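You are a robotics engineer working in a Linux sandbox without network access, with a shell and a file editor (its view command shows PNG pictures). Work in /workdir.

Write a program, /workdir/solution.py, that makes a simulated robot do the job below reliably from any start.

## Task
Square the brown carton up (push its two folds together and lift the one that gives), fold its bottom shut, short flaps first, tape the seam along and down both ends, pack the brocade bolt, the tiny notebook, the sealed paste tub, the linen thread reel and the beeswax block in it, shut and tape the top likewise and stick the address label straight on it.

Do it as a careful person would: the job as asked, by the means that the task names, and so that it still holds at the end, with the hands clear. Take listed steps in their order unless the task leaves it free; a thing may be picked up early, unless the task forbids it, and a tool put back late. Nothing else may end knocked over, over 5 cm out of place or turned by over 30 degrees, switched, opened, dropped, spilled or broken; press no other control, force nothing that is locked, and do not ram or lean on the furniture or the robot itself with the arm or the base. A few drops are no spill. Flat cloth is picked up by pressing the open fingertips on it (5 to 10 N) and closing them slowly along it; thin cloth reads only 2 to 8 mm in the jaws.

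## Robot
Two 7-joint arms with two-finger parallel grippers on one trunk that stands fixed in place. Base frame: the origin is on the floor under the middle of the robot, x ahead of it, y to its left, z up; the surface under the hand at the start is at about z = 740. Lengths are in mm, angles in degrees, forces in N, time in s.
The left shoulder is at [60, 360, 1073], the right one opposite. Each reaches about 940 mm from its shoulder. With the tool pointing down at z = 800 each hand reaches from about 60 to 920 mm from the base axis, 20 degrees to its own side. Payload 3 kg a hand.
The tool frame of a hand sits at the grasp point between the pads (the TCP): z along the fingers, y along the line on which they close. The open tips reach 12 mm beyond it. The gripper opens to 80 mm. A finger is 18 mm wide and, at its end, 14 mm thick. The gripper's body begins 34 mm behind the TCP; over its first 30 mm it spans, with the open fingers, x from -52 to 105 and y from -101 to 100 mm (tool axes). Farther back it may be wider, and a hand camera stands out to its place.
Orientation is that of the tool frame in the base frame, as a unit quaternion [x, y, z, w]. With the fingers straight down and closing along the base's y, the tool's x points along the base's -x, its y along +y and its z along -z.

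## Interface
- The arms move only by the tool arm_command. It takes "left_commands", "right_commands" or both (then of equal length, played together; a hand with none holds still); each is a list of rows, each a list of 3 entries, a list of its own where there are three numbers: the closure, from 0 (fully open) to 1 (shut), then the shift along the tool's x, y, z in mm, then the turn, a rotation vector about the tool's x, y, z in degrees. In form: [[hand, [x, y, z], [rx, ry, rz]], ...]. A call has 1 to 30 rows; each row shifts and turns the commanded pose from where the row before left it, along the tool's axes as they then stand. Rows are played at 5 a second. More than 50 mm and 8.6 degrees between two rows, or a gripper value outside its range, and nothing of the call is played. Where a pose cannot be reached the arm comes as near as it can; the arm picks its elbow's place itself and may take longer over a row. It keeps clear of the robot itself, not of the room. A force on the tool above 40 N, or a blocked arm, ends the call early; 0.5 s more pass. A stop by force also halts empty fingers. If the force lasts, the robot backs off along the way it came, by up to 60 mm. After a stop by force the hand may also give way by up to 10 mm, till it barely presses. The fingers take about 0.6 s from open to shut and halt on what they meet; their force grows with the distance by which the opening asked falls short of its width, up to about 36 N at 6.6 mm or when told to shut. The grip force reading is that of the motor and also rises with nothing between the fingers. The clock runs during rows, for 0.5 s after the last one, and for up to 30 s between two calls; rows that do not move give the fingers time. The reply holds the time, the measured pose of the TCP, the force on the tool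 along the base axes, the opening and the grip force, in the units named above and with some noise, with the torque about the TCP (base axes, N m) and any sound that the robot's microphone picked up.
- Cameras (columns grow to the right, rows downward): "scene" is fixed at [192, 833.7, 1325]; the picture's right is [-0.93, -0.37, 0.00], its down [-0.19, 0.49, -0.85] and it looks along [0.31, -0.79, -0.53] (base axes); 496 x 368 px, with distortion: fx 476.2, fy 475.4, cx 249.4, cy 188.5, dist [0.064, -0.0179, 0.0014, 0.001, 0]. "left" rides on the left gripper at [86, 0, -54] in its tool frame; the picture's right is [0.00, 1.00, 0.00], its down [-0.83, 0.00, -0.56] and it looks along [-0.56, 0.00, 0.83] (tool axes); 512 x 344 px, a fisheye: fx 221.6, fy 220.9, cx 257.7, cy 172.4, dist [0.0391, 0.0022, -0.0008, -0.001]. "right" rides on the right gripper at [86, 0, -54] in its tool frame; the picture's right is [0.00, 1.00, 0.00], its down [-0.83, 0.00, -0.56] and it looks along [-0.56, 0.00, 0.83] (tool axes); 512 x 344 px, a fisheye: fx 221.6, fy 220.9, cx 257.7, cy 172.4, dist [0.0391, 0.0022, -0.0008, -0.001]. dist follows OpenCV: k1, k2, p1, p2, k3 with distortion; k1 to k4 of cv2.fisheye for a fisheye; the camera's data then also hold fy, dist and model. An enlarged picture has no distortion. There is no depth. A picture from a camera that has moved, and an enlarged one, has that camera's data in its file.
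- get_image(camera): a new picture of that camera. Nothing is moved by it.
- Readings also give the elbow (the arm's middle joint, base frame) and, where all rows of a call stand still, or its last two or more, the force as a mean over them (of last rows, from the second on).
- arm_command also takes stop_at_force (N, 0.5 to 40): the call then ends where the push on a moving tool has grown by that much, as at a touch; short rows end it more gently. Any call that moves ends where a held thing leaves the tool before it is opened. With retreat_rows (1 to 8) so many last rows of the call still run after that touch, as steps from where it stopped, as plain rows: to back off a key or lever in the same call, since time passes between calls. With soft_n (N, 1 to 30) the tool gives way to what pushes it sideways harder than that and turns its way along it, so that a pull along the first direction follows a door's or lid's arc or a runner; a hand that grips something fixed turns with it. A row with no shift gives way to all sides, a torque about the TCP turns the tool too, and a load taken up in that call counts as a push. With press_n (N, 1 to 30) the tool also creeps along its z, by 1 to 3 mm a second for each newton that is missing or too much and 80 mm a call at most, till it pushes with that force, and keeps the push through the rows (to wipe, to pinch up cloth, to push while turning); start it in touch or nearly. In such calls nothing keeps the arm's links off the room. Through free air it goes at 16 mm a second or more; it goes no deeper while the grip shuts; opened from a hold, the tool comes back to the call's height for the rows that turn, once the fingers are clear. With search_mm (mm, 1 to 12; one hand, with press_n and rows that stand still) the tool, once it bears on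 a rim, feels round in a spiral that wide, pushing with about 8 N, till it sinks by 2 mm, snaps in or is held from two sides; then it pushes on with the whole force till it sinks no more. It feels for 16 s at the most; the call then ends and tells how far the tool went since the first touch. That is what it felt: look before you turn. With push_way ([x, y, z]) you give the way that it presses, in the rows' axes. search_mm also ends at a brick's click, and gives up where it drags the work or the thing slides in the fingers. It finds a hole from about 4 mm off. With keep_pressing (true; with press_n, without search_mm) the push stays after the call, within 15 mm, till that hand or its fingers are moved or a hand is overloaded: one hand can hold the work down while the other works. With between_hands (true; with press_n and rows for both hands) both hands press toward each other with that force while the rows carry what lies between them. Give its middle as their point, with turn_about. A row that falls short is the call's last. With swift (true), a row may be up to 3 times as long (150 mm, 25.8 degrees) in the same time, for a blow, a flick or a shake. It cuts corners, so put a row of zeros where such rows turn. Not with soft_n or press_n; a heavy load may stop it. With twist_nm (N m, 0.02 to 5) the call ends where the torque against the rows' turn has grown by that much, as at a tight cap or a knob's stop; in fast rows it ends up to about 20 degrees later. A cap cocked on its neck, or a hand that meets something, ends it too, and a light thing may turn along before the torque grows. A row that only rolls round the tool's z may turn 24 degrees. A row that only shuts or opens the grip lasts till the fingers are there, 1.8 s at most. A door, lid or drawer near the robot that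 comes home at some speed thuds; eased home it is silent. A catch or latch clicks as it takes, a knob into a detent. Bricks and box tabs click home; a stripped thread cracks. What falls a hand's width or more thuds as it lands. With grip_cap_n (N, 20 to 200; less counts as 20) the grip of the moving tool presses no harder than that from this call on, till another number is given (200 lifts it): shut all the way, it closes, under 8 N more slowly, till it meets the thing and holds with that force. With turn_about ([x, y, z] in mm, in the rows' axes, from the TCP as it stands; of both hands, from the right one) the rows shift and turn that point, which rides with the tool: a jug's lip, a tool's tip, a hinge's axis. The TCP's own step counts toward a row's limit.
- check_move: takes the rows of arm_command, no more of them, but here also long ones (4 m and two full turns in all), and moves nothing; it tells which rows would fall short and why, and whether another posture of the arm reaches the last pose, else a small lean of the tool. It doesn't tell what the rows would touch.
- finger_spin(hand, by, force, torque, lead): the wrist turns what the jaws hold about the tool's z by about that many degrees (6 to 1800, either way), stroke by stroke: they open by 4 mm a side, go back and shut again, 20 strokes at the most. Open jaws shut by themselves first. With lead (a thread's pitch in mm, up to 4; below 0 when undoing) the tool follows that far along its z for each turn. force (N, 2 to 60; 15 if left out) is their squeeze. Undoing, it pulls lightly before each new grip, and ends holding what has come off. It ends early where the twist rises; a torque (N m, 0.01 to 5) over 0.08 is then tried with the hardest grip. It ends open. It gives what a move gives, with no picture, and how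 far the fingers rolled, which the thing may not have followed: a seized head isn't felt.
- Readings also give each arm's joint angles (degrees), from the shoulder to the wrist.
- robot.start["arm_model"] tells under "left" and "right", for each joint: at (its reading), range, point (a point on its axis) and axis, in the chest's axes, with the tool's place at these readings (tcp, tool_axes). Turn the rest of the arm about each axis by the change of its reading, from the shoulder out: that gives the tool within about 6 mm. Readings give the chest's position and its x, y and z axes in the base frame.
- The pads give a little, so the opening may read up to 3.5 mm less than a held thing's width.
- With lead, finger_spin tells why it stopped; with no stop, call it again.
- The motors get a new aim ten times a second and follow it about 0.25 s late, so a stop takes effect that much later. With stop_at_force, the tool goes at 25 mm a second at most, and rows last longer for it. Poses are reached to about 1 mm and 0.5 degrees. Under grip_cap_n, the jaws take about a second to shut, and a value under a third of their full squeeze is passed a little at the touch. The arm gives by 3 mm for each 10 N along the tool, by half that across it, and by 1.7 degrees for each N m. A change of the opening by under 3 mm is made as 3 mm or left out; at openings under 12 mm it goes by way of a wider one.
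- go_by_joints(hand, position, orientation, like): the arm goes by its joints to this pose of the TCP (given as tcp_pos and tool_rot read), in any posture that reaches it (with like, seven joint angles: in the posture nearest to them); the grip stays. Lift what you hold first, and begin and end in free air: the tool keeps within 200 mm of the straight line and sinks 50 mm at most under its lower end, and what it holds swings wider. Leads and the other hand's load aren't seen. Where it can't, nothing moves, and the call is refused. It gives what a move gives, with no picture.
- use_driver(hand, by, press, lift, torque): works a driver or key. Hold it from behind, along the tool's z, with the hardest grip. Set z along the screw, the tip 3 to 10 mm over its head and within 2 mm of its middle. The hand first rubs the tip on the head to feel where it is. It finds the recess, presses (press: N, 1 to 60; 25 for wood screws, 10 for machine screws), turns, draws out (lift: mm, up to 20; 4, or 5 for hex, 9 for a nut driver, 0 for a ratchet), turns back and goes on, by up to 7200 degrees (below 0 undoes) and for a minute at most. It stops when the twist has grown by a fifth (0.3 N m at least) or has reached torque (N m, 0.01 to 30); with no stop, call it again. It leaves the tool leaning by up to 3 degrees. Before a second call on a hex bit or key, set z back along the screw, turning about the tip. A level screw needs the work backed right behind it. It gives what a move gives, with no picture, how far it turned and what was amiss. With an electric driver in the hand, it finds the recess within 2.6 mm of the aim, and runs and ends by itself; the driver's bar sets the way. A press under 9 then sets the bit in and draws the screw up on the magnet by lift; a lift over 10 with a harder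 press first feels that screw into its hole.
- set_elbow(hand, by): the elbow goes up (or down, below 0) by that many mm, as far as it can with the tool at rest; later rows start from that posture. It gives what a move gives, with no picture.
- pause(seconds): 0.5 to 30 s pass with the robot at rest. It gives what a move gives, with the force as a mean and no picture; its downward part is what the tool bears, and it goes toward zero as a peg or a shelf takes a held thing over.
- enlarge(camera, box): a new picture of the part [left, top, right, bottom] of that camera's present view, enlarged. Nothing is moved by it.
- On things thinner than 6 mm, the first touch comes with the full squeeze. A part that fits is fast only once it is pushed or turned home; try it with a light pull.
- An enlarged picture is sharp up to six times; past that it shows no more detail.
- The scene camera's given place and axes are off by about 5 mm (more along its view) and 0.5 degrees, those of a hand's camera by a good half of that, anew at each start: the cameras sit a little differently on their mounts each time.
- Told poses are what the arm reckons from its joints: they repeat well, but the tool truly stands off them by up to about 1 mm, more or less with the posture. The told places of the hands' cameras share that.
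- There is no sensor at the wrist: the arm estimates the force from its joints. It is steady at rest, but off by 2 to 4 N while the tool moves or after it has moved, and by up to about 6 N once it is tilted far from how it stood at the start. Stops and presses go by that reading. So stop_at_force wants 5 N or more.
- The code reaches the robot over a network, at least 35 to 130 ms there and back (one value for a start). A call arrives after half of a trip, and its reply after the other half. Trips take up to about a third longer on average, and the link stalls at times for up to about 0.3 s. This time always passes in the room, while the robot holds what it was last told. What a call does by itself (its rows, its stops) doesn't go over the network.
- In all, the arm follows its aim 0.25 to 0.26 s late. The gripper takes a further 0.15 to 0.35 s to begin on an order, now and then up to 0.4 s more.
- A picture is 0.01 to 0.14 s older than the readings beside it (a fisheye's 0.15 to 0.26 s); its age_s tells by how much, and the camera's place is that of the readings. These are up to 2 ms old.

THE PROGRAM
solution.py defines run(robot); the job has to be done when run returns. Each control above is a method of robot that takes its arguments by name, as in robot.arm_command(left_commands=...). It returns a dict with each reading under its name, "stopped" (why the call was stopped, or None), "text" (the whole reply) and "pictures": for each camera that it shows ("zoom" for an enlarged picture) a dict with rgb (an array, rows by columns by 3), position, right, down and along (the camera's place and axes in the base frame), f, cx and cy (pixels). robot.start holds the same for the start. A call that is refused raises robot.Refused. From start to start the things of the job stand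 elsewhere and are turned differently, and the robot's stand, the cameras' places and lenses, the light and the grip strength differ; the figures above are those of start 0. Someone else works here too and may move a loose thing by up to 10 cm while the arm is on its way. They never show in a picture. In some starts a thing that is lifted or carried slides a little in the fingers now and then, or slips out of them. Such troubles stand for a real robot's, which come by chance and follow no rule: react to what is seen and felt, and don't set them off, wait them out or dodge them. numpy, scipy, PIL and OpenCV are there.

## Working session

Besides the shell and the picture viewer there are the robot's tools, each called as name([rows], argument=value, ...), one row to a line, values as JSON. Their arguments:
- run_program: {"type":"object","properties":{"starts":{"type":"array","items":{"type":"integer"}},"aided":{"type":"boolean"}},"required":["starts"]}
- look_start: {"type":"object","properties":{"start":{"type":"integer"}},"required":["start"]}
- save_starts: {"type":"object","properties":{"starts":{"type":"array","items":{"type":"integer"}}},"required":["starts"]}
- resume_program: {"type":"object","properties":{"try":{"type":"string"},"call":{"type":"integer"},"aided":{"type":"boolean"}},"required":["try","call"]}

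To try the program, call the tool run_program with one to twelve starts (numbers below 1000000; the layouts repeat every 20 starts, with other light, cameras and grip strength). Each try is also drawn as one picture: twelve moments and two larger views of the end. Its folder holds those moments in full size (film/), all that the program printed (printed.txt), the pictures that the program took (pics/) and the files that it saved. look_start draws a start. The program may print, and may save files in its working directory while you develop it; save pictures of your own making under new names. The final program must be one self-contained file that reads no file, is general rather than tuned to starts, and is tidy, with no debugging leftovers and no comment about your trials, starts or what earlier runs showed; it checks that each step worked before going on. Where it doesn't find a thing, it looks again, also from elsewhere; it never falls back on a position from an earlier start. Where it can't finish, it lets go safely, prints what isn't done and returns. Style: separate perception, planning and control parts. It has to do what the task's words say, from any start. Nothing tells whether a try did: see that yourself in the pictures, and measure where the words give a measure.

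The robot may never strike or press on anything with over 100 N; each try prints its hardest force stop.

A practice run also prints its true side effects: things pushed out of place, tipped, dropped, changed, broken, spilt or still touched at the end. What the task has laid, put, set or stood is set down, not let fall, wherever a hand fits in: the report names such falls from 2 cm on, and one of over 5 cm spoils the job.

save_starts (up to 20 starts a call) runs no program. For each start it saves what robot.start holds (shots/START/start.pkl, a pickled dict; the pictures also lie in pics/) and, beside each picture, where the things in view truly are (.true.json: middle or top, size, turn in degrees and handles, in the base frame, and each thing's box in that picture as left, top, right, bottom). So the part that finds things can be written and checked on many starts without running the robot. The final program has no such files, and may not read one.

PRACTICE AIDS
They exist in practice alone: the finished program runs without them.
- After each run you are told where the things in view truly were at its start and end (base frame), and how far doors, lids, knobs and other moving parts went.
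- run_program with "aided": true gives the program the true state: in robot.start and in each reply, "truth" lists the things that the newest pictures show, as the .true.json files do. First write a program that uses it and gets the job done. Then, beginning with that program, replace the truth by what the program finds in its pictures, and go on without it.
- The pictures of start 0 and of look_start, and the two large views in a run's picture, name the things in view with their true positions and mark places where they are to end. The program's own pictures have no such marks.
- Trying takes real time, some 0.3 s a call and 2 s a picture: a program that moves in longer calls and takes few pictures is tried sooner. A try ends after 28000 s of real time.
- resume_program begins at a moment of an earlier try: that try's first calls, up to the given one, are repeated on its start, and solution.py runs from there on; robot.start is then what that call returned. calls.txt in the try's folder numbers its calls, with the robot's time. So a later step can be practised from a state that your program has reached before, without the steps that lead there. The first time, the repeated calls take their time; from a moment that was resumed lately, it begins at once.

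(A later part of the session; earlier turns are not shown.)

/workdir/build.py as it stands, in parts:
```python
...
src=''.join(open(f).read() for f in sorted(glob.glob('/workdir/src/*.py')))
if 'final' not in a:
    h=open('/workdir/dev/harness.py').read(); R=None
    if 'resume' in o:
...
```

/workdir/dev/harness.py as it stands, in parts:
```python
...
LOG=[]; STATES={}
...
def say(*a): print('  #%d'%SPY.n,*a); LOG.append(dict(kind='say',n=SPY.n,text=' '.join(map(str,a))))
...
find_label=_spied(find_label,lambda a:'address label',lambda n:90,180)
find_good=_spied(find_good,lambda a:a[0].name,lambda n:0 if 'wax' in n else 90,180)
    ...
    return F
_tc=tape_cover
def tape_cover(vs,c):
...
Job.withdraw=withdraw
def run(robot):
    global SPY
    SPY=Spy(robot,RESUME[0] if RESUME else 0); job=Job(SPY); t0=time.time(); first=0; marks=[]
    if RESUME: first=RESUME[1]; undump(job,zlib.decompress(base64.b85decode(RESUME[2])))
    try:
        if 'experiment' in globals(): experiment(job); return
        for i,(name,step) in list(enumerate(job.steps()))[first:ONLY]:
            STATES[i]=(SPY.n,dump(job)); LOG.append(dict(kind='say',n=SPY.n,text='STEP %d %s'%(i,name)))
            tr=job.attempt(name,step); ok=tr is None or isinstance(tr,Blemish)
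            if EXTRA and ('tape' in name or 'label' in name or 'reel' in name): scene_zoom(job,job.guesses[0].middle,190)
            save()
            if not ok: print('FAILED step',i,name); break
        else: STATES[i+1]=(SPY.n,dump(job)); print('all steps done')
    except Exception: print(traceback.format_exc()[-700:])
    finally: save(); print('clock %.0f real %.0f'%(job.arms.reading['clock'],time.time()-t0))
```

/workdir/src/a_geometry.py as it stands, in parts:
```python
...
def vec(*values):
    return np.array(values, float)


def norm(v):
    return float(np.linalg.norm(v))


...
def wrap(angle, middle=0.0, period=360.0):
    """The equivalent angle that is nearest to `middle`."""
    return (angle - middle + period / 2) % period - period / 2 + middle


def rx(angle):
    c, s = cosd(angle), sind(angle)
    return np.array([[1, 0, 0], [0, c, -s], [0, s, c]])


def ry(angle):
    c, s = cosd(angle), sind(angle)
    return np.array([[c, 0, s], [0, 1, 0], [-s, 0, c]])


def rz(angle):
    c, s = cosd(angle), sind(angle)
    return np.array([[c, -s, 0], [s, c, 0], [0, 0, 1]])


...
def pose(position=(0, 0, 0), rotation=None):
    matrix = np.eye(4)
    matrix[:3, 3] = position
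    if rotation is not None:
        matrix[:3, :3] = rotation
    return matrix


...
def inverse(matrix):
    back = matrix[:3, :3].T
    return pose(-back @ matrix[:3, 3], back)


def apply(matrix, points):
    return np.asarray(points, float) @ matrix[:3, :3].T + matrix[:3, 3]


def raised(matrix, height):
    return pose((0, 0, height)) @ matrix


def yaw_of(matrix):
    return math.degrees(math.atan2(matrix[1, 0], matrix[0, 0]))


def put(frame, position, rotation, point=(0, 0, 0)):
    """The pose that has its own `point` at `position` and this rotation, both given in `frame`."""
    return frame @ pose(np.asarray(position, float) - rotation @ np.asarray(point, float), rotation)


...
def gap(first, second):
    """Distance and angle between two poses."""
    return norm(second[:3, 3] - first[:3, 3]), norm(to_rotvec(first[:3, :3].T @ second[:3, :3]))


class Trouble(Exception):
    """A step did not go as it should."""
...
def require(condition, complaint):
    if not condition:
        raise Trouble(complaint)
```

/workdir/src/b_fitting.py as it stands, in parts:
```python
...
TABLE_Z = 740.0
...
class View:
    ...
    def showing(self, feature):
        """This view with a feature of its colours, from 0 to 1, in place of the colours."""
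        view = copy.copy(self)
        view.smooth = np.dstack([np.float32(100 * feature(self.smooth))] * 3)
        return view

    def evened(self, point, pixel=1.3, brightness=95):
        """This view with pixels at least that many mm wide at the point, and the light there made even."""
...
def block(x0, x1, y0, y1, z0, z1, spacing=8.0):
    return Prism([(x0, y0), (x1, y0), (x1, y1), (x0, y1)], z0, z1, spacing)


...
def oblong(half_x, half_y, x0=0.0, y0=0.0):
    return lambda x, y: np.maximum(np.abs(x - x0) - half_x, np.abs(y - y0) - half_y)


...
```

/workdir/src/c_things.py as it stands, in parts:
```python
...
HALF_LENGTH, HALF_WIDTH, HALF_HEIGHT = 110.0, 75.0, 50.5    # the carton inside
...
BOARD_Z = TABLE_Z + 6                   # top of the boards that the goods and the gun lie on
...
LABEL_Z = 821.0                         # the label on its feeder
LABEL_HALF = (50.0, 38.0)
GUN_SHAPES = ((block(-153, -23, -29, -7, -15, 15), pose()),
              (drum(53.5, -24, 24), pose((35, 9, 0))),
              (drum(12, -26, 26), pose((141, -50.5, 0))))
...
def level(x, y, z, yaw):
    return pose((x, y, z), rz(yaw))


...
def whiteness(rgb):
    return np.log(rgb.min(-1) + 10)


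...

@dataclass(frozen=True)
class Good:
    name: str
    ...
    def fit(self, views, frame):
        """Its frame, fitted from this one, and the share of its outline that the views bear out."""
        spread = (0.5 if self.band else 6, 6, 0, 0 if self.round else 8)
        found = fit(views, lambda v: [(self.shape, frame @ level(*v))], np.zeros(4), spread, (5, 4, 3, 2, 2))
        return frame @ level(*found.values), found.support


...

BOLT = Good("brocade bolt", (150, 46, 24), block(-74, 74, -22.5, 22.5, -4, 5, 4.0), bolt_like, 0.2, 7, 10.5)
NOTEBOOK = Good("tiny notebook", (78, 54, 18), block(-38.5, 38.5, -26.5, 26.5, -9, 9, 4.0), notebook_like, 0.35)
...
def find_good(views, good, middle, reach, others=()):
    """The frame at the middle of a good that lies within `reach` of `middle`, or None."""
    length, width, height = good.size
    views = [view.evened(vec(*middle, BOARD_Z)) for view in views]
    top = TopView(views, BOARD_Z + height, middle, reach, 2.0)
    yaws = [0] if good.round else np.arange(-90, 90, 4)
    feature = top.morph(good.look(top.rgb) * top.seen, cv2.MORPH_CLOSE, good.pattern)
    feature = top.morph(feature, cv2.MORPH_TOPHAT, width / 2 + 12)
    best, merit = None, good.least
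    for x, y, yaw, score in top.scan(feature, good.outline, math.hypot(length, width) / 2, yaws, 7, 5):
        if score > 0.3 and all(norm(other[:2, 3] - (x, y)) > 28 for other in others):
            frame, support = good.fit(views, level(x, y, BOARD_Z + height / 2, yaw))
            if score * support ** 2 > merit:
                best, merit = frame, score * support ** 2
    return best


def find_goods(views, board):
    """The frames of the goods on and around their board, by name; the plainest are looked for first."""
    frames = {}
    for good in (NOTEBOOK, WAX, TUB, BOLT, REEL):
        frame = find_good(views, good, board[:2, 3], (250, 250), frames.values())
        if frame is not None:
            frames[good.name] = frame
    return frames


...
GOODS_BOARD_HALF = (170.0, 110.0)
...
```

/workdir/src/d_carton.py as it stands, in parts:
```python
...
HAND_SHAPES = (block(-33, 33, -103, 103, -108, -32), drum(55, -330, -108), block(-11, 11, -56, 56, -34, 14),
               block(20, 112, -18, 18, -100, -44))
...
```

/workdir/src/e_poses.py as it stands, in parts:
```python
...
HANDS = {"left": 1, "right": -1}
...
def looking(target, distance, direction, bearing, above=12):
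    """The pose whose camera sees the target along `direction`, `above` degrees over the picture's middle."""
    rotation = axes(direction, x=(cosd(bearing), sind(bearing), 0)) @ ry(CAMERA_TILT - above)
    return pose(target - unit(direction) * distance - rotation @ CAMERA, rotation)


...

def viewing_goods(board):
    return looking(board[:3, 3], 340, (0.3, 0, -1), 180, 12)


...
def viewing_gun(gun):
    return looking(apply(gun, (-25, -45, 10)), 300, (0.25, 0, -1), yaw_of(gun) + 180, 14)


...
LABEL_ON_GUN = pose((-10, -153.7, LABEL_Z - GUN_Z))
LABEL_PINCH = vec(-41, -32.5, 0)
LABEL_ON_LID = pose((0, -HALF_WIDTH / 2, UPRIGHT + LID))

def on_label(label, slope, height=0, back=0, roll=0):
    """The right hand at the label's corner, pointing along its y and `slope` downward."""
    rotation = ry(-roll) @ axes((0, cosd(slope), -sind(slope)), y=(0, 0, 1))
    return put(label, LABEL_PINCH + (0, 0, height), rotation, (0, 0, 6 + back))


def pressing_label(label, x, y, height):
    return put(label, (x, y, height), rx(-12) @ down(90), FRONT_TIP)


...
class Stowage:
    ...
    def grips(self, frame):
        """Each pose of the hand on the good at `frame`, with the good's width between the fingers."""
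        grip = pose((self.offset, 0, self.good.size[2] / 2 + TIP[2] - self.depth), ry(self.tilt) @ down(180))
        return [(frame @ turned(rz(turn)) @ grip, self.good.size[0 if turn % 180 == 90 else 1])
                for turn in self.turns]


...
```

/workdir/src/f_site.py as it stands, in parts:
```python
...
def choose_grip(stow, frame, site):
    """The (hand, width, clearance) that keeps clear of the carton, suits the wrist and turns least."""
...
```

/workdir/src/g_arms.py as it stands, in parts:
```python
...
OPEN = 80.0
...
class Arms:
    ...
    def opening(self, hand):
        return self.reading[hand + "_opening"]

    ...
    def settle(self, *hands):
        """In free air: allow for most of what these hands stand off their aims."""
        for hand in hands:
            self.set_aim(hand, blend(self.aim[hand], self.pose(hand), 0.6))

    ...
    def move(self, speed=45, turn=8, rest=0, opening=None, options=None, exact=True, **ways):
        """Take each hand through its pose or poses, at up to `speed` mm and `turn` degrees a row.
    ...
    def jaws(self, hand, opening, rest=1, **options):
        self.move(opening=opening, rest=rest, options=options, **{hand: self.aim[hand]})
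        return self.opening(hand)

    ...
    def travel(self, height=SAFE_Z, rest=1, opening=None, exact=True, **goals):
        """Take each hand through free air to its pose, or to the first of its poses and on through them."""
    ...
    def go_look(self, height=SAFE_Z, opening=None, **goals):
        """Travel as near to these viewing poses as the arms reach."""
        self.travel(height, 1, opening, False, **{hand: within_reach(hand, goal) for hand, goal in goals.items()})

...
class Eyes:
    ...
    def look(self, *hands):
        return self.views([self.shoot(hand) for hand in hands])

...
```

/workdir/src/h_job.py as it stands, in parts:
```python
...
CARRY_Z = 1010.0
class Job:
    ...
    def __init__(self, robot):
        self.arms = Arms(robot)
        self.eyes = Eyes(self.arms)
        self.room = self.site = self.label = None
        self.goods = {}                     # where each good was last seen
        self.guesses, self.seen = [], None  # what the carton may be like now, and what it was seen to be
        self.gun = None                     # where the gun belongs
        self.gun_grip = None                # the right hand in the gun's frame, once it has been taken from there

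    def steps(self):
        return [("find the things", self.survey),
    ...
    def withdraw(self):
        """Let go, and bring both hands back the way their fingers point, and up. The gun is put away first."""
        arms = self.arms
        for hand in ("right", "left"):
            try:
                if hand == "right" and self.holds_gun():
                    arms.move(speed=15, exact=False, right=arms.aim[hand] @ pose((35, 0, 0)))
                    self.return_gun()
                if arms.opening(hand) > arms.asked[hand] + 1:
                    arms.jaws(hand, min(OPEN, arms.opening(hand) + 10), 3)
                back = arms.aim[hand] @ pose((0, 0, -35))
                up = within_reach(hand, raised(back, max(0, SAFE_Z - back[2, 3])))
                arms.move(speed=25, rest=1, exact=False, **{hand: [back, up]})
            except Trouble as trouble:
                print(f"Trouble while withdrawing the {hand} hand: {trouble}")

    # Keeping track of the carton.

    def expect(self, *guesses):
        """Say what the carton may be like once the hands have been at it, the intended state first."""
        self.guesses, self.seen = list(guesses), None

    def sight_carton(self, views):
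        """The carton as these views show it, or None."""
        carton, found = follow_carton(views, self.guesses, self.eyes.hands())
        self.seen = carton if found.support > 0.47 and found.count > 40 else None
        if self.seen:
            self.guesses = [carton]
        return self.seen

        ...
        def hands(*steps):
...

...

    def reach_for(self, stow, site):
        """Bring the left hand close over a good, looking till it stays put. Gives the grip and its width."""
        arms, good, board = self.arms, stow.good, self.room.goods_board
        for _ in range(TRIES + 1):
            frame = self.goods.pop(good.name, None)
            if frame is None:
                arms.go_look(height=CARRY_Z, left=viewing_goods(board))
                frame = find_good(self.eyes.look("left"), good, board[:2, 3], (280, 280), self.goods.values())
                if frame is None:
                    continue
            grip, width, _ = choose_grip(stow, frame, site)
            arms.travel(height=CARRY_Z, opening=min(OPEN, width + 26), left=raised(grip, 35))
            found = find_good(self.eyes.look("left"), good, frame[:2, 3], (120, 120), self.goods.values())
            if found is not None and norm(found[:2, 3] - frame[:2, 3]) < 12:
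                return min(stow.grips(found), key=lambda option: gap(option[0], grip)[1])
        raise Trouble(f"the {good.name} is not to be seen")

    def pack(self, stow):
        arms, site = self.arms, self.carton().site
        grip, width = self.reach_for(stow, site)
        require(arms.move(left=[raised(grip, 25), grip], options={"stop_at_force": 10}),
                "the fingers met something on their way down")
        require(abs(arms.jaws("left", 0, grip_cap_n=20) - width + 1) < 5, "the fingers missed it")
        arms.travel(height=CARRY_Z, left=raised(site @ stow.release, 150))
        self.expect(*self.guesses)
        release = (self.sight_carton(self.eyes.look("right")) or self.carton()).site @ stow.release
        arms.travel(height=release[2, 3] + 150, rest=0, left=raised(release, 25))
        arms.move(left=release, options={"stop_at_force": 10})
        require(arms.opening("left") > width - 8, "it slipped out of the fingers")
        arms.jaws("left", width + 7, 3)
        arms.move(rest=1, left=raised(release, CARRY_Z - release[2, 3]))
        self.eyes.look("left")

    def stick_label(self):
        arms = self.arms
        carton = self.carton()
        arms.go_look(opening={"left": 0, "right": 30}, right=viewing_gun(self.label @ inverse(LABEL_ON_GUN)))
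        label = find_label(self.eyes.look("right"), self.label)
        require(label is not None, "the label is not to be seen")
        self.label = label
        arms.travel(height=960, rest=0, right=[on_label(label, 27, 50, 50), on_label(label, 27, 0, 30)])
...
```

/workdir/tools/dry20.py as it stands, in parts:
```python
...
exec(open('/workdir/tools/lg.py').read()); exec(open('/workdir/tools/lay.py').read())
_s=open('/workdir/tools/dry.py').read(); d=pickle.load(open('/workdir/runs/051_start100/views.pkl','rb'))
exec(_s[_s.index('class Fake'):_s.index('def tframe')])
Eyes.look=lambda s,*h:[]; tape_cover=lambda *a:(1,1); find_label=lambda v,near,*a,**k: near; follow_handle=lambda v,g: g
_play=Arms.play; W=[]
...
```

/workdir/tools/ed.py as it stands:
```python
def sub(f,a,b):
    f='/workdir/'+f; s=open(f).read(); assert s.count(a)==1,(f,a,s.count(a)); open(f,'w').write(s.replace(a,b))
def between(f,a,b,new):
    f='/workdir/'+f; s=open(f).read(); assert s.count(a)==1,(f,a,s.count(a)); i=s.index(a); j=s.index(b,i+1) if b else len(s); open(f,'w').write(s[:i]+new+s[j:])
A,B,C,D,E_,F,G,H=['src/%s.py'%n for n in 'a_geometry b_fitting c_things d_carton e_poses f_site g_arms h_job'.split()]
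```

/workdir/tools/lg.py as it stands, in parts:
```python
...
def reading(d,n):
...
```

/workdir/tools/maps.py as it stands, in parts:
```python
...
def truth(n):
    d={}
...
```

```bash
cd /workdir; cat > /tmp/e.py <<'E'
exec(open('/workdir/tools/ed.py').read())
sub(C,'bolt_like, 0.2, 7, 10.5)','bolt_like, 0.14, 9, 10.5)')
sub(C,'if score > 0.3 and all(','if score > 0.25 and all(')
sub(C,'''def find_goods(views, board):''','''def follow_good(views, good, frame, board, others):
    """The frame of a good from a close view over where it was last seen, or None."""
    found = find_good(views, good, frame[:2, 3], (120, 120), others)
    frame = frame if found is None else found
    x, y, _ = apply(inverse(board), frame[:3, 3])
    floor = BOARD_Z if oblong(*GOODS_BOARD_HALF)(x, y) < 0 else TABLE_Z
    frame = level(*frame[:2, 3], floor + good.size[2] / 2, yaw_of(frame))
    frame, support = good.fit([view.evened(frame[:3, 3]) for view in views], frame)
    return frame if found is not None or support > 0.65 else None


def find_goods(views, board):''')
sub(C,'''@dataclass(frozen=True)
class Good:''','''def follow_held_label(views, pinch, hiding):
    """The shift and turn (x, y, yaw) of the label in the fingers, or None. It droops from its corner at `pinch`."""
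    half_length, half_width = LABEL_HALF
    strip = block(0, half_length * 0.4, -half_width, half_width, -0.2, 0.2, 5.0)

    def parts(values):
        x, y, yaw, droop, pitch, slope = values
        frame = pinch @ pose((x, y, 0), rz(yaw) @ ry(pitch) @ rx(slope)) @ pose(-LABEL_PINCH - (half_length, 0, 0))
        strips = []
        for share in (0.53, 0.3, 0.13, 0.04, 0):
            strips.append((strip, frame))
            frame = frame @ pose((half_length * 0.4, 0, 0), ry(share * droop))
        return strips

    whites = [view.showing(lambda rgb: whiteness(rgb) - 4) for view in views]
    spread = (4, 4, 6, 15, 5, 3)
    rough = max((fit(whites, parts, (0, 0, yaw, droop, 0, 0), spread, (14, 8, 4), hiding)
                 for yaw in (-10, 0, 10) for droop in (15, 35)), key=lambda trial: trial.support)
    found = fit(views, parts, rough.values, spread, (4, 3, 2), hiding)
    return found.values[:3] if found.support > 0.6 else None


@dataclass(frozen=True)
class Good:''')
sub(C,'''LABEL_HALF = (50.0, 38.0)
''','''LABEL_HALF = (50.0, 38.0)
LABEL_PINCH = vec(-41, -32.5, 0)        # the corner of it that stands off the feeder
''')
sub(E_,'''LABEL_PINCH = vec(-41, -32.5, 0)
''','')
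sub(E_,'''def pressing_label(''','''def held_corner(label, slope, height, roll):
    """The frame of the label's corner in the fingers, when the hand is on_label like this."""
    return label @ pose(LABEL_PINCH + (0, 0, height), ry(-roll) @ rx(-slope))


def allowing_for(place, x, y, yaw):
    """Where to aim a label that has shifted and turned about its corner, for it to land on this place."""
    return place @ inverse(pose(LABEL_PINCH + (x, y, 0), rz(yaw)) @ pose(-LABEL_PINCH))


def viewing_label(label):
    return looking(apply(label, (0, 0, 40)), 230, label[:3, :3] @ (0, -0.1, -1), yaw_of(label) + 90, 14)


def pressing_label(''')
between(H,'    def reach_for(self, stow, site):','def run(robot):','''    def reach_for(self, stow, site):
        """Bring the left hand close over a good, looking till it stays put. Gives the grip and its width."""
        arms, good, board = self.arms, stow.good, self.room.goods_board
        for distance in (340, 340, 400, 300):
            frame = self.goods.pop(good.name, None)
            if frame is None:
                arms.go_look(height=CARRY_Z, left=viewing_goods(board, distance))
                frame = find_good(self.eyes.look("left"), good, board[:2, 3], (280, 280), self.goods.values())
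                if frame is None:
                    continue
            grip, width, _ = choose_grip(stow, frame, site)
            arms.travel(height=CARRY_Z, opening=min(OPEN, width + 26), left=raised(grip, 35))
            found = follow_good(self.eyes.look("left"), good, frame, board, self.goods.values())
            if found is not None and norm(found[:2, 3] - frame[:2, 3]) < 12:
                return min(stow.grips(found), key=lambda option: gap(option[0], grip)[1])
        raise Trouble(f"the {good.name} is not to be seen")

    def put_back(self):
        """Set the good in the left hand down where it was taken from."""
        self.arms.travel(height=CARRY_Z, rest=0, left=raised(self.taken_from, 25))
        self.arms.move(left=self.taken_from, options={"stop_at_force": 10})

    def pack(self, stow):
        arms, site = self.arms, self.carton().site
        grip, width = self.reach_for(stow, site)
        require(arms.move(left=[raised(grip, 25), grip], options={"stop_at_force": 10}),
                "the fingers met something on their way down")
        require(abs(arms.jaws("left", 0, grip_cap_n=20) - width + 1) < 5, "the fingers missed it")
        self.taken_from = grip
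        try:
            self.lower_into_carton(stow, site, width)
        except Trouble:
            x, y, _ = apply(inverse(site), arms.reading["left_tcp_pos"])
            if arms.opening("left") > width - 8 or oblong(HALF_LENGTH, HALF_WIDTH)(x, y) > -20:
                raise
            print(f"The {stow.good.name} slipped out of the fingers into the carton.")
        self.taken_from = None
        arms.jaws("left", width + 7, 3)
        arms.move(rest=1, left=raised(arms.aim["left"], max(0, CARRY_Z - arms.aim["left"][2, 3])))

    def lower_into_carton(self, stow, site, width):
        arms = self.arms
        arms.travel(height=CARRY_Z, left=raised(site @ stow.release, 150))
        self.expect(*self.guesses)
        release = (self.sight_carton(self.eyes.look("right")) or self.carton()).site @ stow.release
        arms.travel(height=release[2, 3] + 150, rest=0, left=raised(release, 25))
        arms.move(left=release, options={"stop_at_force": 10})
        require(arms.opening("left") > width - 8, "it slipped out of the fingers")
        require(gap(arms.pose("left"), release)[0] < 20, "it met something on its way into the carton")

    def take_label(self):
        """Pinch the label's corner and peel it off its feeder. Gives the frame where it lay."""
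        arms = self.arms
        arms.go_look(opening={"left": 0, "right": 30}, right=viewing_gun(self.label @ inverse(LABEL_ON_GUN)))
        label = find_label(self.eyes.look("right"), self.label)
        require(label is not None, "the label is not to be seen")
        arms.travel(height=960, rest=0, right=[on_label(label, 27, 50, 50), on_label(label, 27, 0, 30)])
        arms.move(speed=10, rest=1, right=on_label(label, 27))
        arms.jaws("right", 0)
        peel = ((27, 0, 4), (24, 0, 10), (24, 2, 20), (22, 5, 32), (18, 5, 50), (10, 0, 90))
        arms.move(speed=6, right=[on_label(label @ pose((0, y, 0)), slope, height) for slope, y, height in peel])
        return label

    def stick_label(self):
        arms, carton = self.arms, self.carton()
        place, label = carton.site @ LABEL_ON_LID, self.take_label()
        self.expect(carton)
        arms.move(rest=4, opening={"left": 0}, left=viewing_label(place),
                  right=[on_label(label, 5, 170), on_label(place, 5, 90, 0, 15), on_label(place, 5, 45, 0, 15)])
        corner = arms.pose("right") @ inverse(arms.aim["right"]) @ held_corner(place, 5, 45, 15)
        slip = follow_held_label(self.eyes.look("left"), corner, self.eyes.hands())
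        arms.settle("right")
        aim = place if slip is None else allowing_for(place, *slip)
        arms.move(speed=6, turn=4, rest=2,
                  right=[on_label(aim, 5, 45, 0, 15), on_label(aim, 5, 22, 0, 15), on_label(aim, 5, 18)])
        arms.move(left=[pressing_label(place, 25, 17, height) for height in (60, 20)])
        arms.move(speed=6, rest=2, left=pressing_label(place, 25, 17, -3))
        arms.move(opening=14, rest=3, right=on_label(aim, 5, 22))
        arms.move(speed=6, right=on_label(aim @ pose((0, -40, 0)), 5, 22))
        arms.move(right=on_label(aim @ pose((0, -150, 0)), 5, 80))
        for x, y in ((-30, 17), (-30, -22), (30, -22)):
            arms.move(speed=25, left=[raised(arms.aim["left"], 20), pressing_label(place, x, y, 17)])
            arms.move(speed=8, rest=1, left=pressing_label(place, x, y, -3))
        place = self.carton().site @ LABEL_ON_LID
        label = find_label(self.eyes.look(*HANDS), place)
        require(label is not None, "the label is not on the carton")
        require(abs(wrap(yaw_of(label) - yaw_of(place), 0, 180)) < 6, "the label is not straight")


''')
sub(H,'''        self.gun_grip = None                # the right hand in the gun's frame, once it has been taken from there
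''','''        self.gun_grip = None                # the right hand in the gun's frame, once it has been taken from there
        self.taken_from = None              # where the left hand took the good that it carries
''')
sub(H,'''        """Let go, and bring both hands back the way their fingers point, and up. The gun is put away first."""''','''        """Put back what is carried, let go, and bring both hands back the way their fingers point, and up."""''')
sub(H,'''                if arms.opening(hand) > arms.asked[hand] + 1:
''','''                if hand == "left" and self.taken_from is not None and arms.opening(hand) > 15:
                    self.put_back()
                if arms.opening(hand) > arms.asked[hand] + 1:
''')
sub(H,'''                print(f"Trouble while withdrawing the {hand} hand: {trouble}")
''','''                print(f"Trouble while withdrawing the {hand} hand: {trouble}")
        self.taken_from = None
''')
sub(E_,'''def viewing_goods(board):
    return looking(board[:3, 3], 340, (0.3, 0, -1), 180, 12)''','''def viewing_goods(board, distance=340):
    return looking(board[:3, 3], distance, (0.3, 0, -1), 180, 12)''')
sub('dev/harness.py','''_tc=tape_cover''','''_fl=follow_held_label
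def follow_held_label(vs,pinch,hiding):
    r=_fl(vs,pinch,hiding); LOG.append(dict(kind='held',n=SPY.n,views=[v.src for v in vs],pinch=pinch,hands=[f_ for _,f_ in hiding[::len(HAND_SHAPES)]],got=r)); say('label slip',r)
    return r
_fg=follow_good
def follow_good(vs,good,frame,*a):
    F=_fg(vs,good,frame,*a); t=SPY.truth.get(good.name)
    if t and t['n']>=vs[0].src[0] and (F is None or norm(F[:3,3]-t['centre'])>5): say('follow',good.name,None if F is None else F[:3,3]-t['centre'])
    return F
_tc=tape_cover''')
sub('tools/dry20.py','follow_handle=lambda v,g: g','follow_handle=lambda v,g: g; follow_good=lambda v,g,f,*a: f; follow_held_label=lambda *a: None')
sub('tools/dry.py','follow_handle=lambda v,g: g','follow_handle=lambda v,g: g; follow_good=lambda v,g,f,*a: f; follow_held_label=lambda *a: None')
E
python3 /tmp/e.py && python3 tools/dry.py | tail -4 && python3 tools/dry20.py | grep '\[' ; ./build.py nocheat; grep -n "def wrap" -A4 src/a_geometry.py; grep -n "class Blemish" -B4 -A3 src/a_geometry.py
```

```text
fold its top shut            t=459 calls 208 pics 48 {'left': 55, 'right': -125}
tape its top                 t=573 calls 262 pics 54 {'left': 25, 'right': -155}
stick the label on           t=623 calls 288 pics 60 {'left': 55, 'right': -125}
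[464.   23.4] 1.5999999999999996
2: [2 hull -1 r 539 -50 882] 
4: [7 hull -1 l 548 99 817] 
9: [5 reach 20 r 680 -289 1045] [7 hull -3 l 664 146 817] [15 reach 19 r 682 -289 1030] 
12: [7 hull -1 l 476 155 817] 
46:def wrap(angle, middle=0.0, period=360.0):
47-    """The equivalent angle that is nearest to `middle`."""
48-    return (angle - middle + period / 2) % period - period / 2 + middle
49-
50-
128-class Trouble(Exception):
129-    """A step did not go as it should."""
130-
131-
132:class Blemish(Trouble):
133-    """A step's result is not quite as asked, though the job could go on from it."""
134-
135-
```

run_program(starts=[2,5,6,9,10,16,15,17,18,19], aided=true)

```text
start 2: the program ran to its end; ended at 707 s after 265 calls; force stops 0; side effects: brocade bolt was let fall 2 cm into its place; picture: runs/063_start2/film.png
truly, at the start (base frame, mm): brown carton middle [487.0, 177.0, 742.0], turned -93.0 degrees; brocade bolt middle [665.0, 402.0, 758.0], turned 104.0 degrees; brown carton inside top [443.0, 179.0, 818.0], turned -93.0 degrees; tiny notebook middle [600.0, 485.0, 755.0], turned 98.0 degrees; sealed paste tub middle [703.0, 507.0, 765.0], turned 102.0 degrees; linen thread reel middle [804.0, 535.0, 765.0], turned 102.0 degrees; beeswax block middle [800.0, 437.0, 756.0], turned 110.0 degrees; address label middle [558.0, -369.0, 821.0], turned -95.0 degrees; brown carton back top flap middle [569.0, 23.0, 751.0], turned to 0.0 degrees (shut 90.0, open 0.0); red tape gun middle [582.0, -217.0, 775.0], turned -5.0 degrees; brown carton back wall middle [480.0, 27.0, 751.0], turned to 178.0 degrees (shut 90.0, open 0.0); carton leaflet middle [881.0, 38.0, 873.0], turned -88.0 degrees; brown carton front top flap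 middle [576.0, 172.0, 742.0], turned to 0.0 degrees (shut 90.0, open 0.0); brown carton back bottom flap middle [391.0, 31.0, 751.0], turned to 0.0 degrees (shut 90.0, open 0.0); brown carton left bottom flap middle [404.0, 216.0, 748.0], turned to 0.0 degrees (shut 90.0, open 0.0); brown carton left top flap middle [574.0, 208.0, 748.0], turned to 0.0 degrees (shut 90.0, open 0.0)
truly, at the end (base frame, mm): brown carton middle [580.0, 31.0, 792.0], turned -171.0 degrees; linen thread reel middle [556.0, 149.0, 801.0], turned 111.0 degrees; beeswax block middle [578.0, 93.0, 799.0], turned 98.0 degrees; address label middle [558.0, -369.0, 821.0], turned -95.0 degrees; brown carton right top flap middle [492.0, 97.0, 837.0], turned to 92.5 degrees (shut 90.0, open 0.0); brown carton back top flap middle [553.0, 165.0, 877.0], turned to 27.2 degrees (shut 90.0, open 0.0); brown carton front top flap middle [577.0, 50.0, 876.0], turned to 30.1 degrees (shut 90.0, open 0.0); brown carton right wall middle [454.0, 90.0, 792.0], turned to 87.4 degrees (shut 90.0, open 0.0); brown carton back wall middle [550.0, 182.0, 792.0], turned to 92.6 degrees (shut 90.0, open 0.0); brown carton left top flap middle [638.0, 117.0, 836.0], turned to 94.7 degrees (shut 90.0, open 0.0); brown carton back bottom flap middle [556.0, 144.0, 742.0], turned to 90.1 degrees (shut 90.0, open 0.0); brown carton left wall middle [675.0, 124.0, 792.0], turned to 87.4 degrees (shut 90.0, open 0.0); red tape gun middle [584.0, -218.0, 775.0], turned -5.0 degrees
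truly, parts that move: brown carton back top flap turns from 90 (shut) to 0 (open) degrees: 0 at the start, -151.5 to 90.4 on the way, 27.2 at the end; brown carton back wall turns from 90 (shut) to 0 (open) degrees: 178 at the start, 48.7 to 178 on the way, 92.6 at the end; brown carton front top flap turns from 90 (shut) to 0 (open) degrees: 0 at the start, -152.1 to 90.4 on the way, 30.1 at the end; brown carton back bottom flap turns from 90 (shut) to 0 (open) degrees: 0 at the start, 0 to 90.5 on the way, 90.1 at the end; brown carton left bottom flap turns from 90 (shut) to 0 (open) degrees: 0 at the start, 0 to 155 on the way, 89.9 at the end; brown carton left top flap turns from 90 (shut) to 0 (open) degrees: 0 at the start, 0 to 159.5 on the way, 94.7 at the end; brown carton front bottom flap turns from 90 (shut) to 0 (open) degrees: 0 at the start, -0.1 to 90.5 on the way, 90.2 at the end; brown carton left wall turns from 90 (shut) to 0 (open) degrees: 2 at the start, 2 to 102.5 on the way, 87.4 at the end
  #64 carton off [ 0  0  0  0  1 11  2 12] 0.91
  #70 carton off [-1  0  0  1  0 11  0 12] 0.94
  #113 carton off [ 0 -1  1  0  0 11  0 12] 0.89
  #124 carton off [ 0 -1  0  0  0  0  2 13] 0.88
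  #183 linen thread reel off None
Trouble while trying to tape its top: the flaps do not lie as they should under the left hand
   (call 215)
Trouble while trying to tape its top: the flaps do not lie as they should under the left hand
   (call 238)
Trouble while trying to tape its top: the flaps do not lie as they should under the left hand
   (call 261)
FAILED step 15 tape its top
clock 707 real 1137

start 5: the program ran to its end; ended at 688 s after 270 calls; force stops 0; side effects: kit book was dropped, not set down; tiny notebook was let fall 21 cm into its place; picture: runs/063_start5/film.png
truly, at the start (base frame, mm): brown carton middle [608.0, 148.0, 742.0], turned -60.0 degrees; brocade bolt middle [766.0, 501.0, 758.0], turned -74.0 degrees; brown carton inside top [569.0, 126.0, 818.0], turned -60.0 degrees; tiny notebook middle [832.0, 419.0, 755.0], turned -80.0 degrees; sealed paste tub middle [730.0, 394.0, 765.0], turned -76.0 degrees; linen thread reel middle [630.0, 364.0, 765.0], turned -76.0 degrees; beeswax block middle [631.0, 463.0, 756.0], turned -68.0 degrees; address label middle [648.0, -396.0, 821.0], turned -78.0 degrees; brown carton back bottom flap middle [606.0, -26.0, 751.0], turned to 0.0 degrees (shut 90.0, open 0.0); brown carton front bottom flap middle [531.0, 104.0, 742.0], turned to 0.0 degrees (shut 90.0, open 0.0); brown carton left bottom flap middle [517.0, 136.0, 748.0], turned to 0.0 degrees (shut 90.0, open 0.0); brown carton right bottom flap middle [627.0, -54.0, 744.0], turned to -0.0 degrees (shut 90.0, open 0.0); brown carton left wall middle [590.0, 179.0, 748.0], turned to 2.0 degrees (shut 90.0, open 0.0); red tape gun middle [625.0, -244.0, 775.0], turned 12.0 degrees; brown carton back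 wall middle [683.0, 18.0, 751.0], turned to 178.0 degrees (shut 90.0, open 0.0); brown carton left top flap middle [664.0, 221.0, 748.0], turned to 0.0 degrees (shut 90.0, open 0.0)
truly, at the end (base frame, mm): brown carton middle [617.0, 23.0, 792.0], turned -173.0 degrees; linen thread reel middle [597.0, 142.0, 801.0], turned -69.0 degrees; address label middle [648.0, -396.0, 821.0], turned -78.0 degrees; brown carton right top flap middle [531.0, 91.0, 835.0], turned to 96.3 degrees (shut 90.0, open 0.0); brown carton back top flap middle [593.0, 157.0, 877.0], turned to 27.6 degrees (shut 90.0, open 0.0); brown carton front top flap middle [615.0, 42.0, 876.0], turned to 30.1 degrees (shut 90.0, open 0.0); brown carton right wall middle [493.0, 84.0, 792.0], turned to 87.5 degrees (shut 90.0, open 0.0); brown carton back wall middle [591.0, 174.0, 792.0], turned to 92.5 degrees (shut 90.0, open 0.0); brown carton left top flap middle [678.0, 107.0, 839.0], turned to 90.2 degrees (shut 90.0, open 0.0); brown carton front bottom flap middle [612.0, 61.0, 742.0], turned to 90.1 degrees (shut 90.0, open 0.0); brown carton left wall middle [715.0, 113.0, 792.0], turned to 87.5 degrees (shut 90.0, open 0.0); red tape gun middle [628.0, -245.0, 775.0], turned 12.0 degrees
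truly, parts that move: brown carton back bottom flap turns from 90 (shut) to 0 (open) degrees: 0 at the start, -0.9 to 90.4 on the way, 90.2 at the end; brown carton front bottom flap turns from 90 (shut) to 0 (open) degrees: 0 at the start, -1 to 90.4 on the way, 90.1 at the end; brown carton left bottom flap turns from 90 (shut) to 0 (open) degrees: 0 at the start, 0 to 160.9 on the way, 89.9 at the end; brown carton right bottom flap turns from 90 (shut) to 0 (open) degrees: -0 at the start, -0 to 151.4 on the way, 90 at the end; brown carton left wall turns from 90 (shut) to 0 (open) degrees: 2 at the start, 2 to 96.3 on the way, 87.5 at the end; brown carton back wall turns from 90 (shut) to 0 (open) degrees: 178 at the start, 46.9 to 178 on the way, 92.5 at the end; brown carton left top flap turns from 90 (shut) to 0 (open) degrees: 0 at the start, 0 to 152 on the way, 90.2 at the end; brown carton front top flap turns from 90 (shut) to 0 (open) degrees: 0 at the start, -152 to 90.4 on the way, 30.1 at the end
  #73 carton off [-1  1  0  1  1 15  2  9] 0.96
  #79 carton off [-1  1  0  0  0 14  0  9] 0.85
  #122 carton off [ 0  0  1  0 -1 14  0  9] 0.89
The tiny notebook slipped out of the fingers into the carton.
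Trouble while trying to tape its top: the flaps do not lie as they should under the left hand
   (call 221)
Trouble while trying to tape its top: the flaps do not lie as they should under the left hand
   (call 244)
Trouble while trying to tape its top: the flaps do not lie as they should under the left hand
   (call 266)
FAILED step 15 tape its top
clock 688 real 1123

start 6: the program ran to its end; ended at 736 s after 284 calls; force stops 1, the hardest at 40 N; side effects: none; picture: runs/063_start6/film.png
truly, at the start (base frame, mm): brown carton middle [559.0, 60.0, 742.0], turned -100.0 degrees; brocade bolt middle [574.0, 503.0, 758.0], turned -19.0 degrees; brown carton inside top [515.0, 68.0, 818.0], turned -100.0 degrees; tiny notebook middle [679.0, 510.0, 755.0], turned -25.0 degrees; sealed paste tub middle [641.0, 413.0, 765.0], turned -21.0 degrees; linen thread reel middle [607.0, 313.0, 765.0], turned -21.0 degrees; beeswax block middle [528.0, 370.0, 756.0], turned -13.0 degrees; address label middle [536.0, -442.0, 821.0], turned -88.0 degrees; goods board middle [592.0, 426.0, 743.0], turned -21.0 degrees; brown carton back wall middle [532.0, -87.0, 751.0], turned to 178.0 degrees (shut 90.0, open 0.0); brown carton back top flap middle [619.0, -103.0, 751.0], turned to 0.0 degrees (shut 90.0, open 0.0); brown carton front top flap middle [646.0, 44.0, 742.0], turned to 0.0 degrees (shut 90.0, open 0.0); brown carton left top flap middle [649.0, 79.0, 748.0], turned to 0.0 degrees (shut 90.0, open 0.0); brown carton left wall middle [565.0, 95.0, 748.0], turned to 2.0 degrees (shut 90.0, open 0.0); brown carton back bottom flap middle [444.0, -71.0, 751.0], turned to 0.0 degrees (shut 90.0, open 0.0); brown carton left bottom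 flap middle [482.0, 110.0, 748.0], turned to 0.0 degrees (shut 90.0, open 0.0)
truly, at the end (base frame, mm): brown carton middle [569.0, -8.0, 792.0], turned -172.0 degrees; linen thread reel middle [545.0, 113.0, 801.0], turned -13.0 degrees; address label middle [536.0, -442.0, 821.0], turned -88.0 degrees; brown carton right top flap middle [481.0, 58.0, 837.0], turned to 92.8 degrees (shut 90.0, open 0.0); brown carton back top flap middle [543.0, 124.0, 876.0], turned to 29.5 degrees (shut 90.0, open 0.0); brown carton front top flap middle [566.0, 11.0, 876.0], turned to 30.4 degrees (shut 90.0, open 0.0); brown carton right wall middle [444.0, 51.0, 792.0], turned to 87.4 degrees (shut 90.0, open 0.0); brown carton back wall middle [540.0, 143.0, 792.0], turned to 92.6 degrees (shut 90.0, open 0.0); brown carton left top flap middle [628.0, 76.0, 837.0], turned to 93.3 degrees (shut 90.0, open 0.0); brown carton back bottom flap middle [546.0, 105.0, 742.0], turned to 90.1 degrees (shut 90.0, open 0.0); brown carton left wall middle [665.0, 84.0, 792.0], turned to 87.4 degrees (shut 90.0, open 0.0); red tape gun middle [542.0, -289.0, 775.0], turned 2.0 degrees
truly, parts that move: brown carton back wall turns from 90 (shut) to 0 (open) degrees: 178 at the start, 47.9 to 178 on the way, 92.6 at the end; brown carton back top flap turns from 90 (shut) to 0 (open) degrees: 0 at the start, -150.4 to 90.4 on the way, 29.5 at the end; brown carton front top flap turns from 90 (shut) to 0 (open) degrees: 0 at the start, -151.2 to 90.4 on the way, 30.4 at the end; brown carton left top flap turns from 90 (shut) to 0 (open) degrees: 0 at the start, 0 to 157.4 on the way, 93.3 at the end; brown carton left wall turns from 90 (shut) to 0 (open) degrees: 2 at the start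, 2 to 97.3 on the way, 87.4 at the end; brown carton back bottom flap turns from 90 (shut) to 0 (open) degrees: 0 at the start, -0.2 to 90.6 on the way, 90.1 at the end; brown carton left bottom flap turns from 90 (shut) to 0 (open) degrees: 0 at the start, 0 to 148.2 on the way, 89.9 at the end; brown carton front bottom flap turns from 90 (shut) to 0 (open) degrees: 0 at the start, -0.3 to 90.4 on the way, 90.2 at the end
  #17 tiny notebook off None
  #73 carton off [ 0  0  0  0  0  6  1 15] 0.93
  #79 carton off [-2  1  0  0  0  6  0 12] 0.82
Trouble while trying to fold its top shut: stopped in row 13 (right hand): the force on the tool passed its limit at 40 N (the readings are from after the stop); the commanded pose is now the measured one
   (call 214)
Trouble while trying to tape its top: the flaps do not lie as they should under the left hand
   (call 235)
Trouble while trying to tape its top: the flaps do not lie as they should under the left hand
   (call 257)
Trouble while trying to tape its top: the flaps do not lie as they should under the left hand
   (call 280)
FAILED step 15 tape its top
clock 736 real 1199

start 9: the program ran to its end; ended at 358 s after 130 calls; force stops 0; side effects: none; picture: runs/063_start9/film.png
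truly, at the start (base frame, mm): brown carton middle [670.0, 23.0, 742.0], turned -83.0 degrees; brocade bolt middle [714.0, 277.0, 758.0], turned 146.0 degrees; brown carton inside top [626.0, 17.0, 818.0], turned -83.0 degrees; tiny notebook middle [610.0, 296.0, 755.0], turned 140.0 degrees; sealed paste tub middle [672.0, 381.0, 765.0], turned 144.0 degrees; linen thread reel middle [729.0, 469.0, 765.0], turned 144.0 degrees; beeswax block middle [792.0, 394.0, 756.0], turned 152.0 degrees; address label middle [748.0, -477.0, 821.0], turned -93.0 degrees; brown carton back bottom flap middle [601.0, -137.0, 751.0], turned to 0.0 degrees (shut 90.0, open 0.0); brown carton front bottom flap middle [582.0, 12.0, 742.0], turned to 0.0 degrees (shut 90.0, open 0.0); brown carton left bottom flap middle [582.0, 47.0, 748.0], turned to 0.0 degrees (shut 90.0, open 0.0); brown carton right bottom flap middle [609.0, -171.0, 744.0], turned to -0.0 degrees (shut 90.0, open 0.0); brown carton back wall middle [689.0, -126.0, 751.0], turned to 178.0 degrees (shut 90.0, open 0.0); brown carton left wall middle [666.0, 58.0, 748.0], turned to 2.0 degrees (shut 90.0, open 0.0); brown carton right wall middle [693.0, -161.0, 744.0], turned to 2.0 degrees (shut 90.0, open 0.0); goods board middle [715.0, 356.0, 743.0], turned 144.0 degrees
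truly, at the end (base frame, mm): brown carton middle [667.0, -32.0, 866.0], turned -7.0 degrees; brocade bolt middle [713.0, 287.0, 758.0], turned 146.0 degrees; brown carton inside top [676.0, 44.0, 911.0], turned -7.0 degrees; tiny notebook middle [610.0, 305.0, 755.0], turned 141.0 degrees; sealed paste tub middle [671.0, 391.0, 765.0], turned 144.0 degrees; linen thread reel middle [728.0, 479.0, 765.0], turned 144.0 degrees; beeswax block middle [791.0, 404.0, 756.0], turned 152.0 degrees; address label middle [748.0, -477.0, 821.0], turned -93.0 degrees; brown carton left bottom flap middle [601.0, 54.0, 909.0], turned to 96.3 degrees (shut 90.0, open 0.0); brown carton back bottom flap middle [678.0, 91.0, 941.0], turned to 51.5 degrees (shut 90.0, open 0.0); brown carton left wall middle [563.0, 58.0, 866.0], turned to 91.3 degrees (shut 90.0, open 0.0); brown carton front bottom flap middle [671.0, -2.0, 940.0], turned to 52.9 degrees (shut 90.0, open 0.0); brown carton back wall middle [682.0, 121.0, 866.0], turned to 88.7 degrees (shut 90.0, open 0.0); brown carton right bottom flap middle [748.0, 35.0, 913.0], turned to 89.6 degrees (shut 90.0, open 0.0); brown carton left top flap middle [564.0, 58.0, 782.0], turned to 0.1 degrees (shut 90.0, open 0.0); brown carton right wall middle [786.0, 32.0, 866.0], turned to 91.3 degrees (shut 90.0, open 0.0)
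truly, parts that move: brown carton back bottom flap turns from 90 (shut) to 0 (open) degrees: 0 at the start, 0 to 90.5 on the way, 51.5 at the end; brown carton front bottom flap turns from 90 (shut) to 0 (open) degrees: 0 at the start, -0.2 to 90.5 on the way, 52.9 at the end; brown carton left bottom flap turns from 90 (shut) to 0 (open) degrees: 0 at the start, 0 to 162.1 on the way, 96.3 at the end; brown carton right bottom flap turns from 90 (shut) to 0 (open) degrees: -0 at the start, -0 to 150.9 on the way, 89.6 at the end; brown carton back wall turns from 90 (shut) to 0 (open) degrees: 178 at the start, 45 to 178 on the way, 88.7 at the end; brown carton left wall turns from 90 (shut) to 0 (open) degrees: 2 at the start, 2 to 102.7 on the way, 91.3 at the end; brown carton right wall turns from 90 (shut) to 0 (open) degrees: 2 at the start, 2 to 135 on the way, 91.3 at the end; brown carton left top flap turns from 90 (shut) to 0 (open) degrees: 0 at the start, -0.1 to 0.1 on the way, 0.1 at the end
  #74 carton off [  0   0   0   0 -22   7 -21   6] 0.56
Trouble while trying to tape its bottom: the flaps do not lie as they should under the left hand
   (call 81)
  #87 carton off [  1   0   0   1   0  14 -21   6] 0.71
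  #96 carton off [  0   0   0   1   1  14 -20   6] 0.65
Trouble while trying to tape its bottom: the flaps do not lie as they should under the left hand
   (call 103)
  #109 carton off [  1   0   0   0   0  14 -21   6] 0.69
  #118 carton off [  1  -1   0   0   0  14 -19   6] 0.64
Trouble while trying to tape its bottom: the flaps do not lie as they should under the left hand
   (call 125)
FAILED step 5 tape its bottom
clock 357 real 550

start 10: the program ran to its end; ended at 749 s after 293 calls; force stops 2, the hardest at 48 N; side effects: brocade bolt was let fall 2 cm into its place; tiny notebook was let fall 2 cm into its place; picture: runs/063_start10/film.png
truly, at the start (base frame, mm): brown carton middle [434.0, 43.0, 742.0], turned -70.0 degrees; brocade bolt middle [419.0, 359.0, 758.0], turned 80.0 degrees; brown carton inside top [392.0, 28.0, 818.0], turned -70.0 degrees; tiny notebook middle [394.0, 461.0, 755.0], turned 74.0 degrees; sealed paste tub middle [497.0, 439.0, 765.0], turned 78.0 degrees; linen thread reel middle [601.0, 422.0, 765.0], turned 78.0 degrees; beeswax block middle [557.0, 334.0, 756.0], turned 86.0 degrees; address label middle [499.0, -523.0, 821.0], turned -75.0 degrees; goods board middle [492.0, 389.0, 743.0], turned 78.0 degrees; carton leaflet middle [776.0, -22.0, 873.0], turned -85.0 degrees; brown carton back top flap middle [568.0, -69.0, 751.0], turned to 0.0 degrees (shut 90.0, open 0.0); brown carton right top flap middle [576.0, -103.0, 744.0], turned to -0.0 degrees (shut 90.0, open 0.0); brown carton back wall middle [484.0, -99.0, 751.0], turned to 178.0 degrees (shut 90.0, open 0.0); brown carton right wall middle [496.0, -132.0, 744.0], turned to 2.0 degrees (shut 90.0, open 0.0); brown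 carton back bottom flap middle [401.0, -128.0, 751.0], turned to 0.0 degrees (shut 90.0, open 0.0); brown carton right bottom flap middle [416.0, -160.0, 744.0], turned to -0.0 degrees (shut 90.0, open 0.0)
truly, at the end (base frame, mm): brown carton middle [531.0, 2.0, 792.0], turned -168.0 degrees; linen thread reel middle [502.0, 118.0, 801.0], turned 91.0 degrees; beeswax block middle [528.0, 63.0, 799.0], turned 103.0 degrees; address label middle [499.0, -523.0, 821.0], turned -75.0 degrees; brown carton right top flap middle [440.0, 62.0, 838.0], turned to 91.6 degrees (shut 90.0, open 0.0); brown carton back top flap middle [497.0, 134.0, 877.0], turned to 26.9 degrees (shut 90.0, open 0.0); brown carton front top flap middle [527.0, 21.0, 876.0], turned to 30.4 degrees (shut 90.0, open 0.0); brown carton right wall middle [403.0, 53.0, 792.0], turned to 87.4 degrees (shut 90.0, open 0.0); brown carton back wall middle [493.0, 151.0, 792.0], turned to 92.6 degrees (shut 90.0, open 0.0); brown carton left top flap middle [585.0, 90.0, 836.0], turned to 94.2 degrees (shut 90.0, open 0.0); brown carton front bottom flap middle [523.0, 39.0, 742.0], turned to 90.1 degrees (shut 90.0, open 0.0); brown carton left wall middle [621.0, 100.0, 792.0], turned to 87.4 degrees (shut 90.0, open 0.0); carton leaflet middle [776.0, -22.0, 873.0], turned -85.0 degrees
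truly, parts that move: brown carton back top flap turns from 90 (shut) to 0 (open) degrees: 0 at the start, -152.2 to 90.4 on the way, 26.9 at the end; brown carton right top flap turns from 90 (shut) to 0 (open) degrees: -0 at the start, -0.2 to 154.8 on the way, 91.6 at the end; brown carton back wall turns from 90 (shut) to 0 (open) degrees: 178 at the start, 47.9 to 178 on the way, 92.6 at the end; brown carton right wall turns from 90 (shut) to 0 (open) degrees: 2 at the start, 2 to 91.2 on the way, 87.4 at the end; brown carton back bottom flap turns from 90 (shut) to 0 (open) degrees: 0 at the start, 0 to 90.5 on the way, 90.2 at the end; brown carton right bottom flap turns from 90 (shut) to 0 (open) degrees: -0 at the start, -0.2 to 161.6 on the way, 89.9 at the end; brown carton left wall turns from 90 (shut) to 0 (open) degrees: 2 at the start, 2 to 132.1 on the way, 87.4 at the end; brown carton front bottom flap turns from 90 (shut) to 0 (open) degrees: 0 at the start, -0.1 to 90.4 on the way, 90.1 at the end
Trouble while trying to square the carton up: stopped in row 10 (left hand): the force on the tool passed its limit at 40 N (the readings are from after the stop); the commanded pose is now the measured one
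   (call 34)
Trouble while trying to square the carton up: stopped in row 7 (right hand): the force on the tool passed its limit at 48 N (the readings are from after the stop); the commanded pose is now the measured one
   (call 47)
  #95 carton off [ 0  0  0 -1  1  8  1 14] 0.91
  #101 carton off [-1  0  0  1  0  8  0 12] 0.88
  #105 handle [ 0.   0.5  1.2 -0.  -2.4 -0.2]
  #143 carton off [ 0  0  0  0 -1  8  0 12] 0.92
  #154 carton off [ 0 -1  0  0  0  0  0 12] 0.87
  #212 linen thread reel off None
Trouble while trying to tape its top: the flaps do not lie as they should under the left hand
   (call 244)
Trouble while trying to tape its top: the flaps do not lie as they should under the left hand
   (call 267)
Trouble while trying to tape its top: the flaps do not lie as they should under the left hand
   (call 289)
FAILED step 15 tape its top
clock 748 real 1201

start 16: the program ran to its end; ended at 740 s after 287 calls; force stops 0; side effects: brocade bolt was let fall 2 cm into its place; picture: runs/063_start16/film.png
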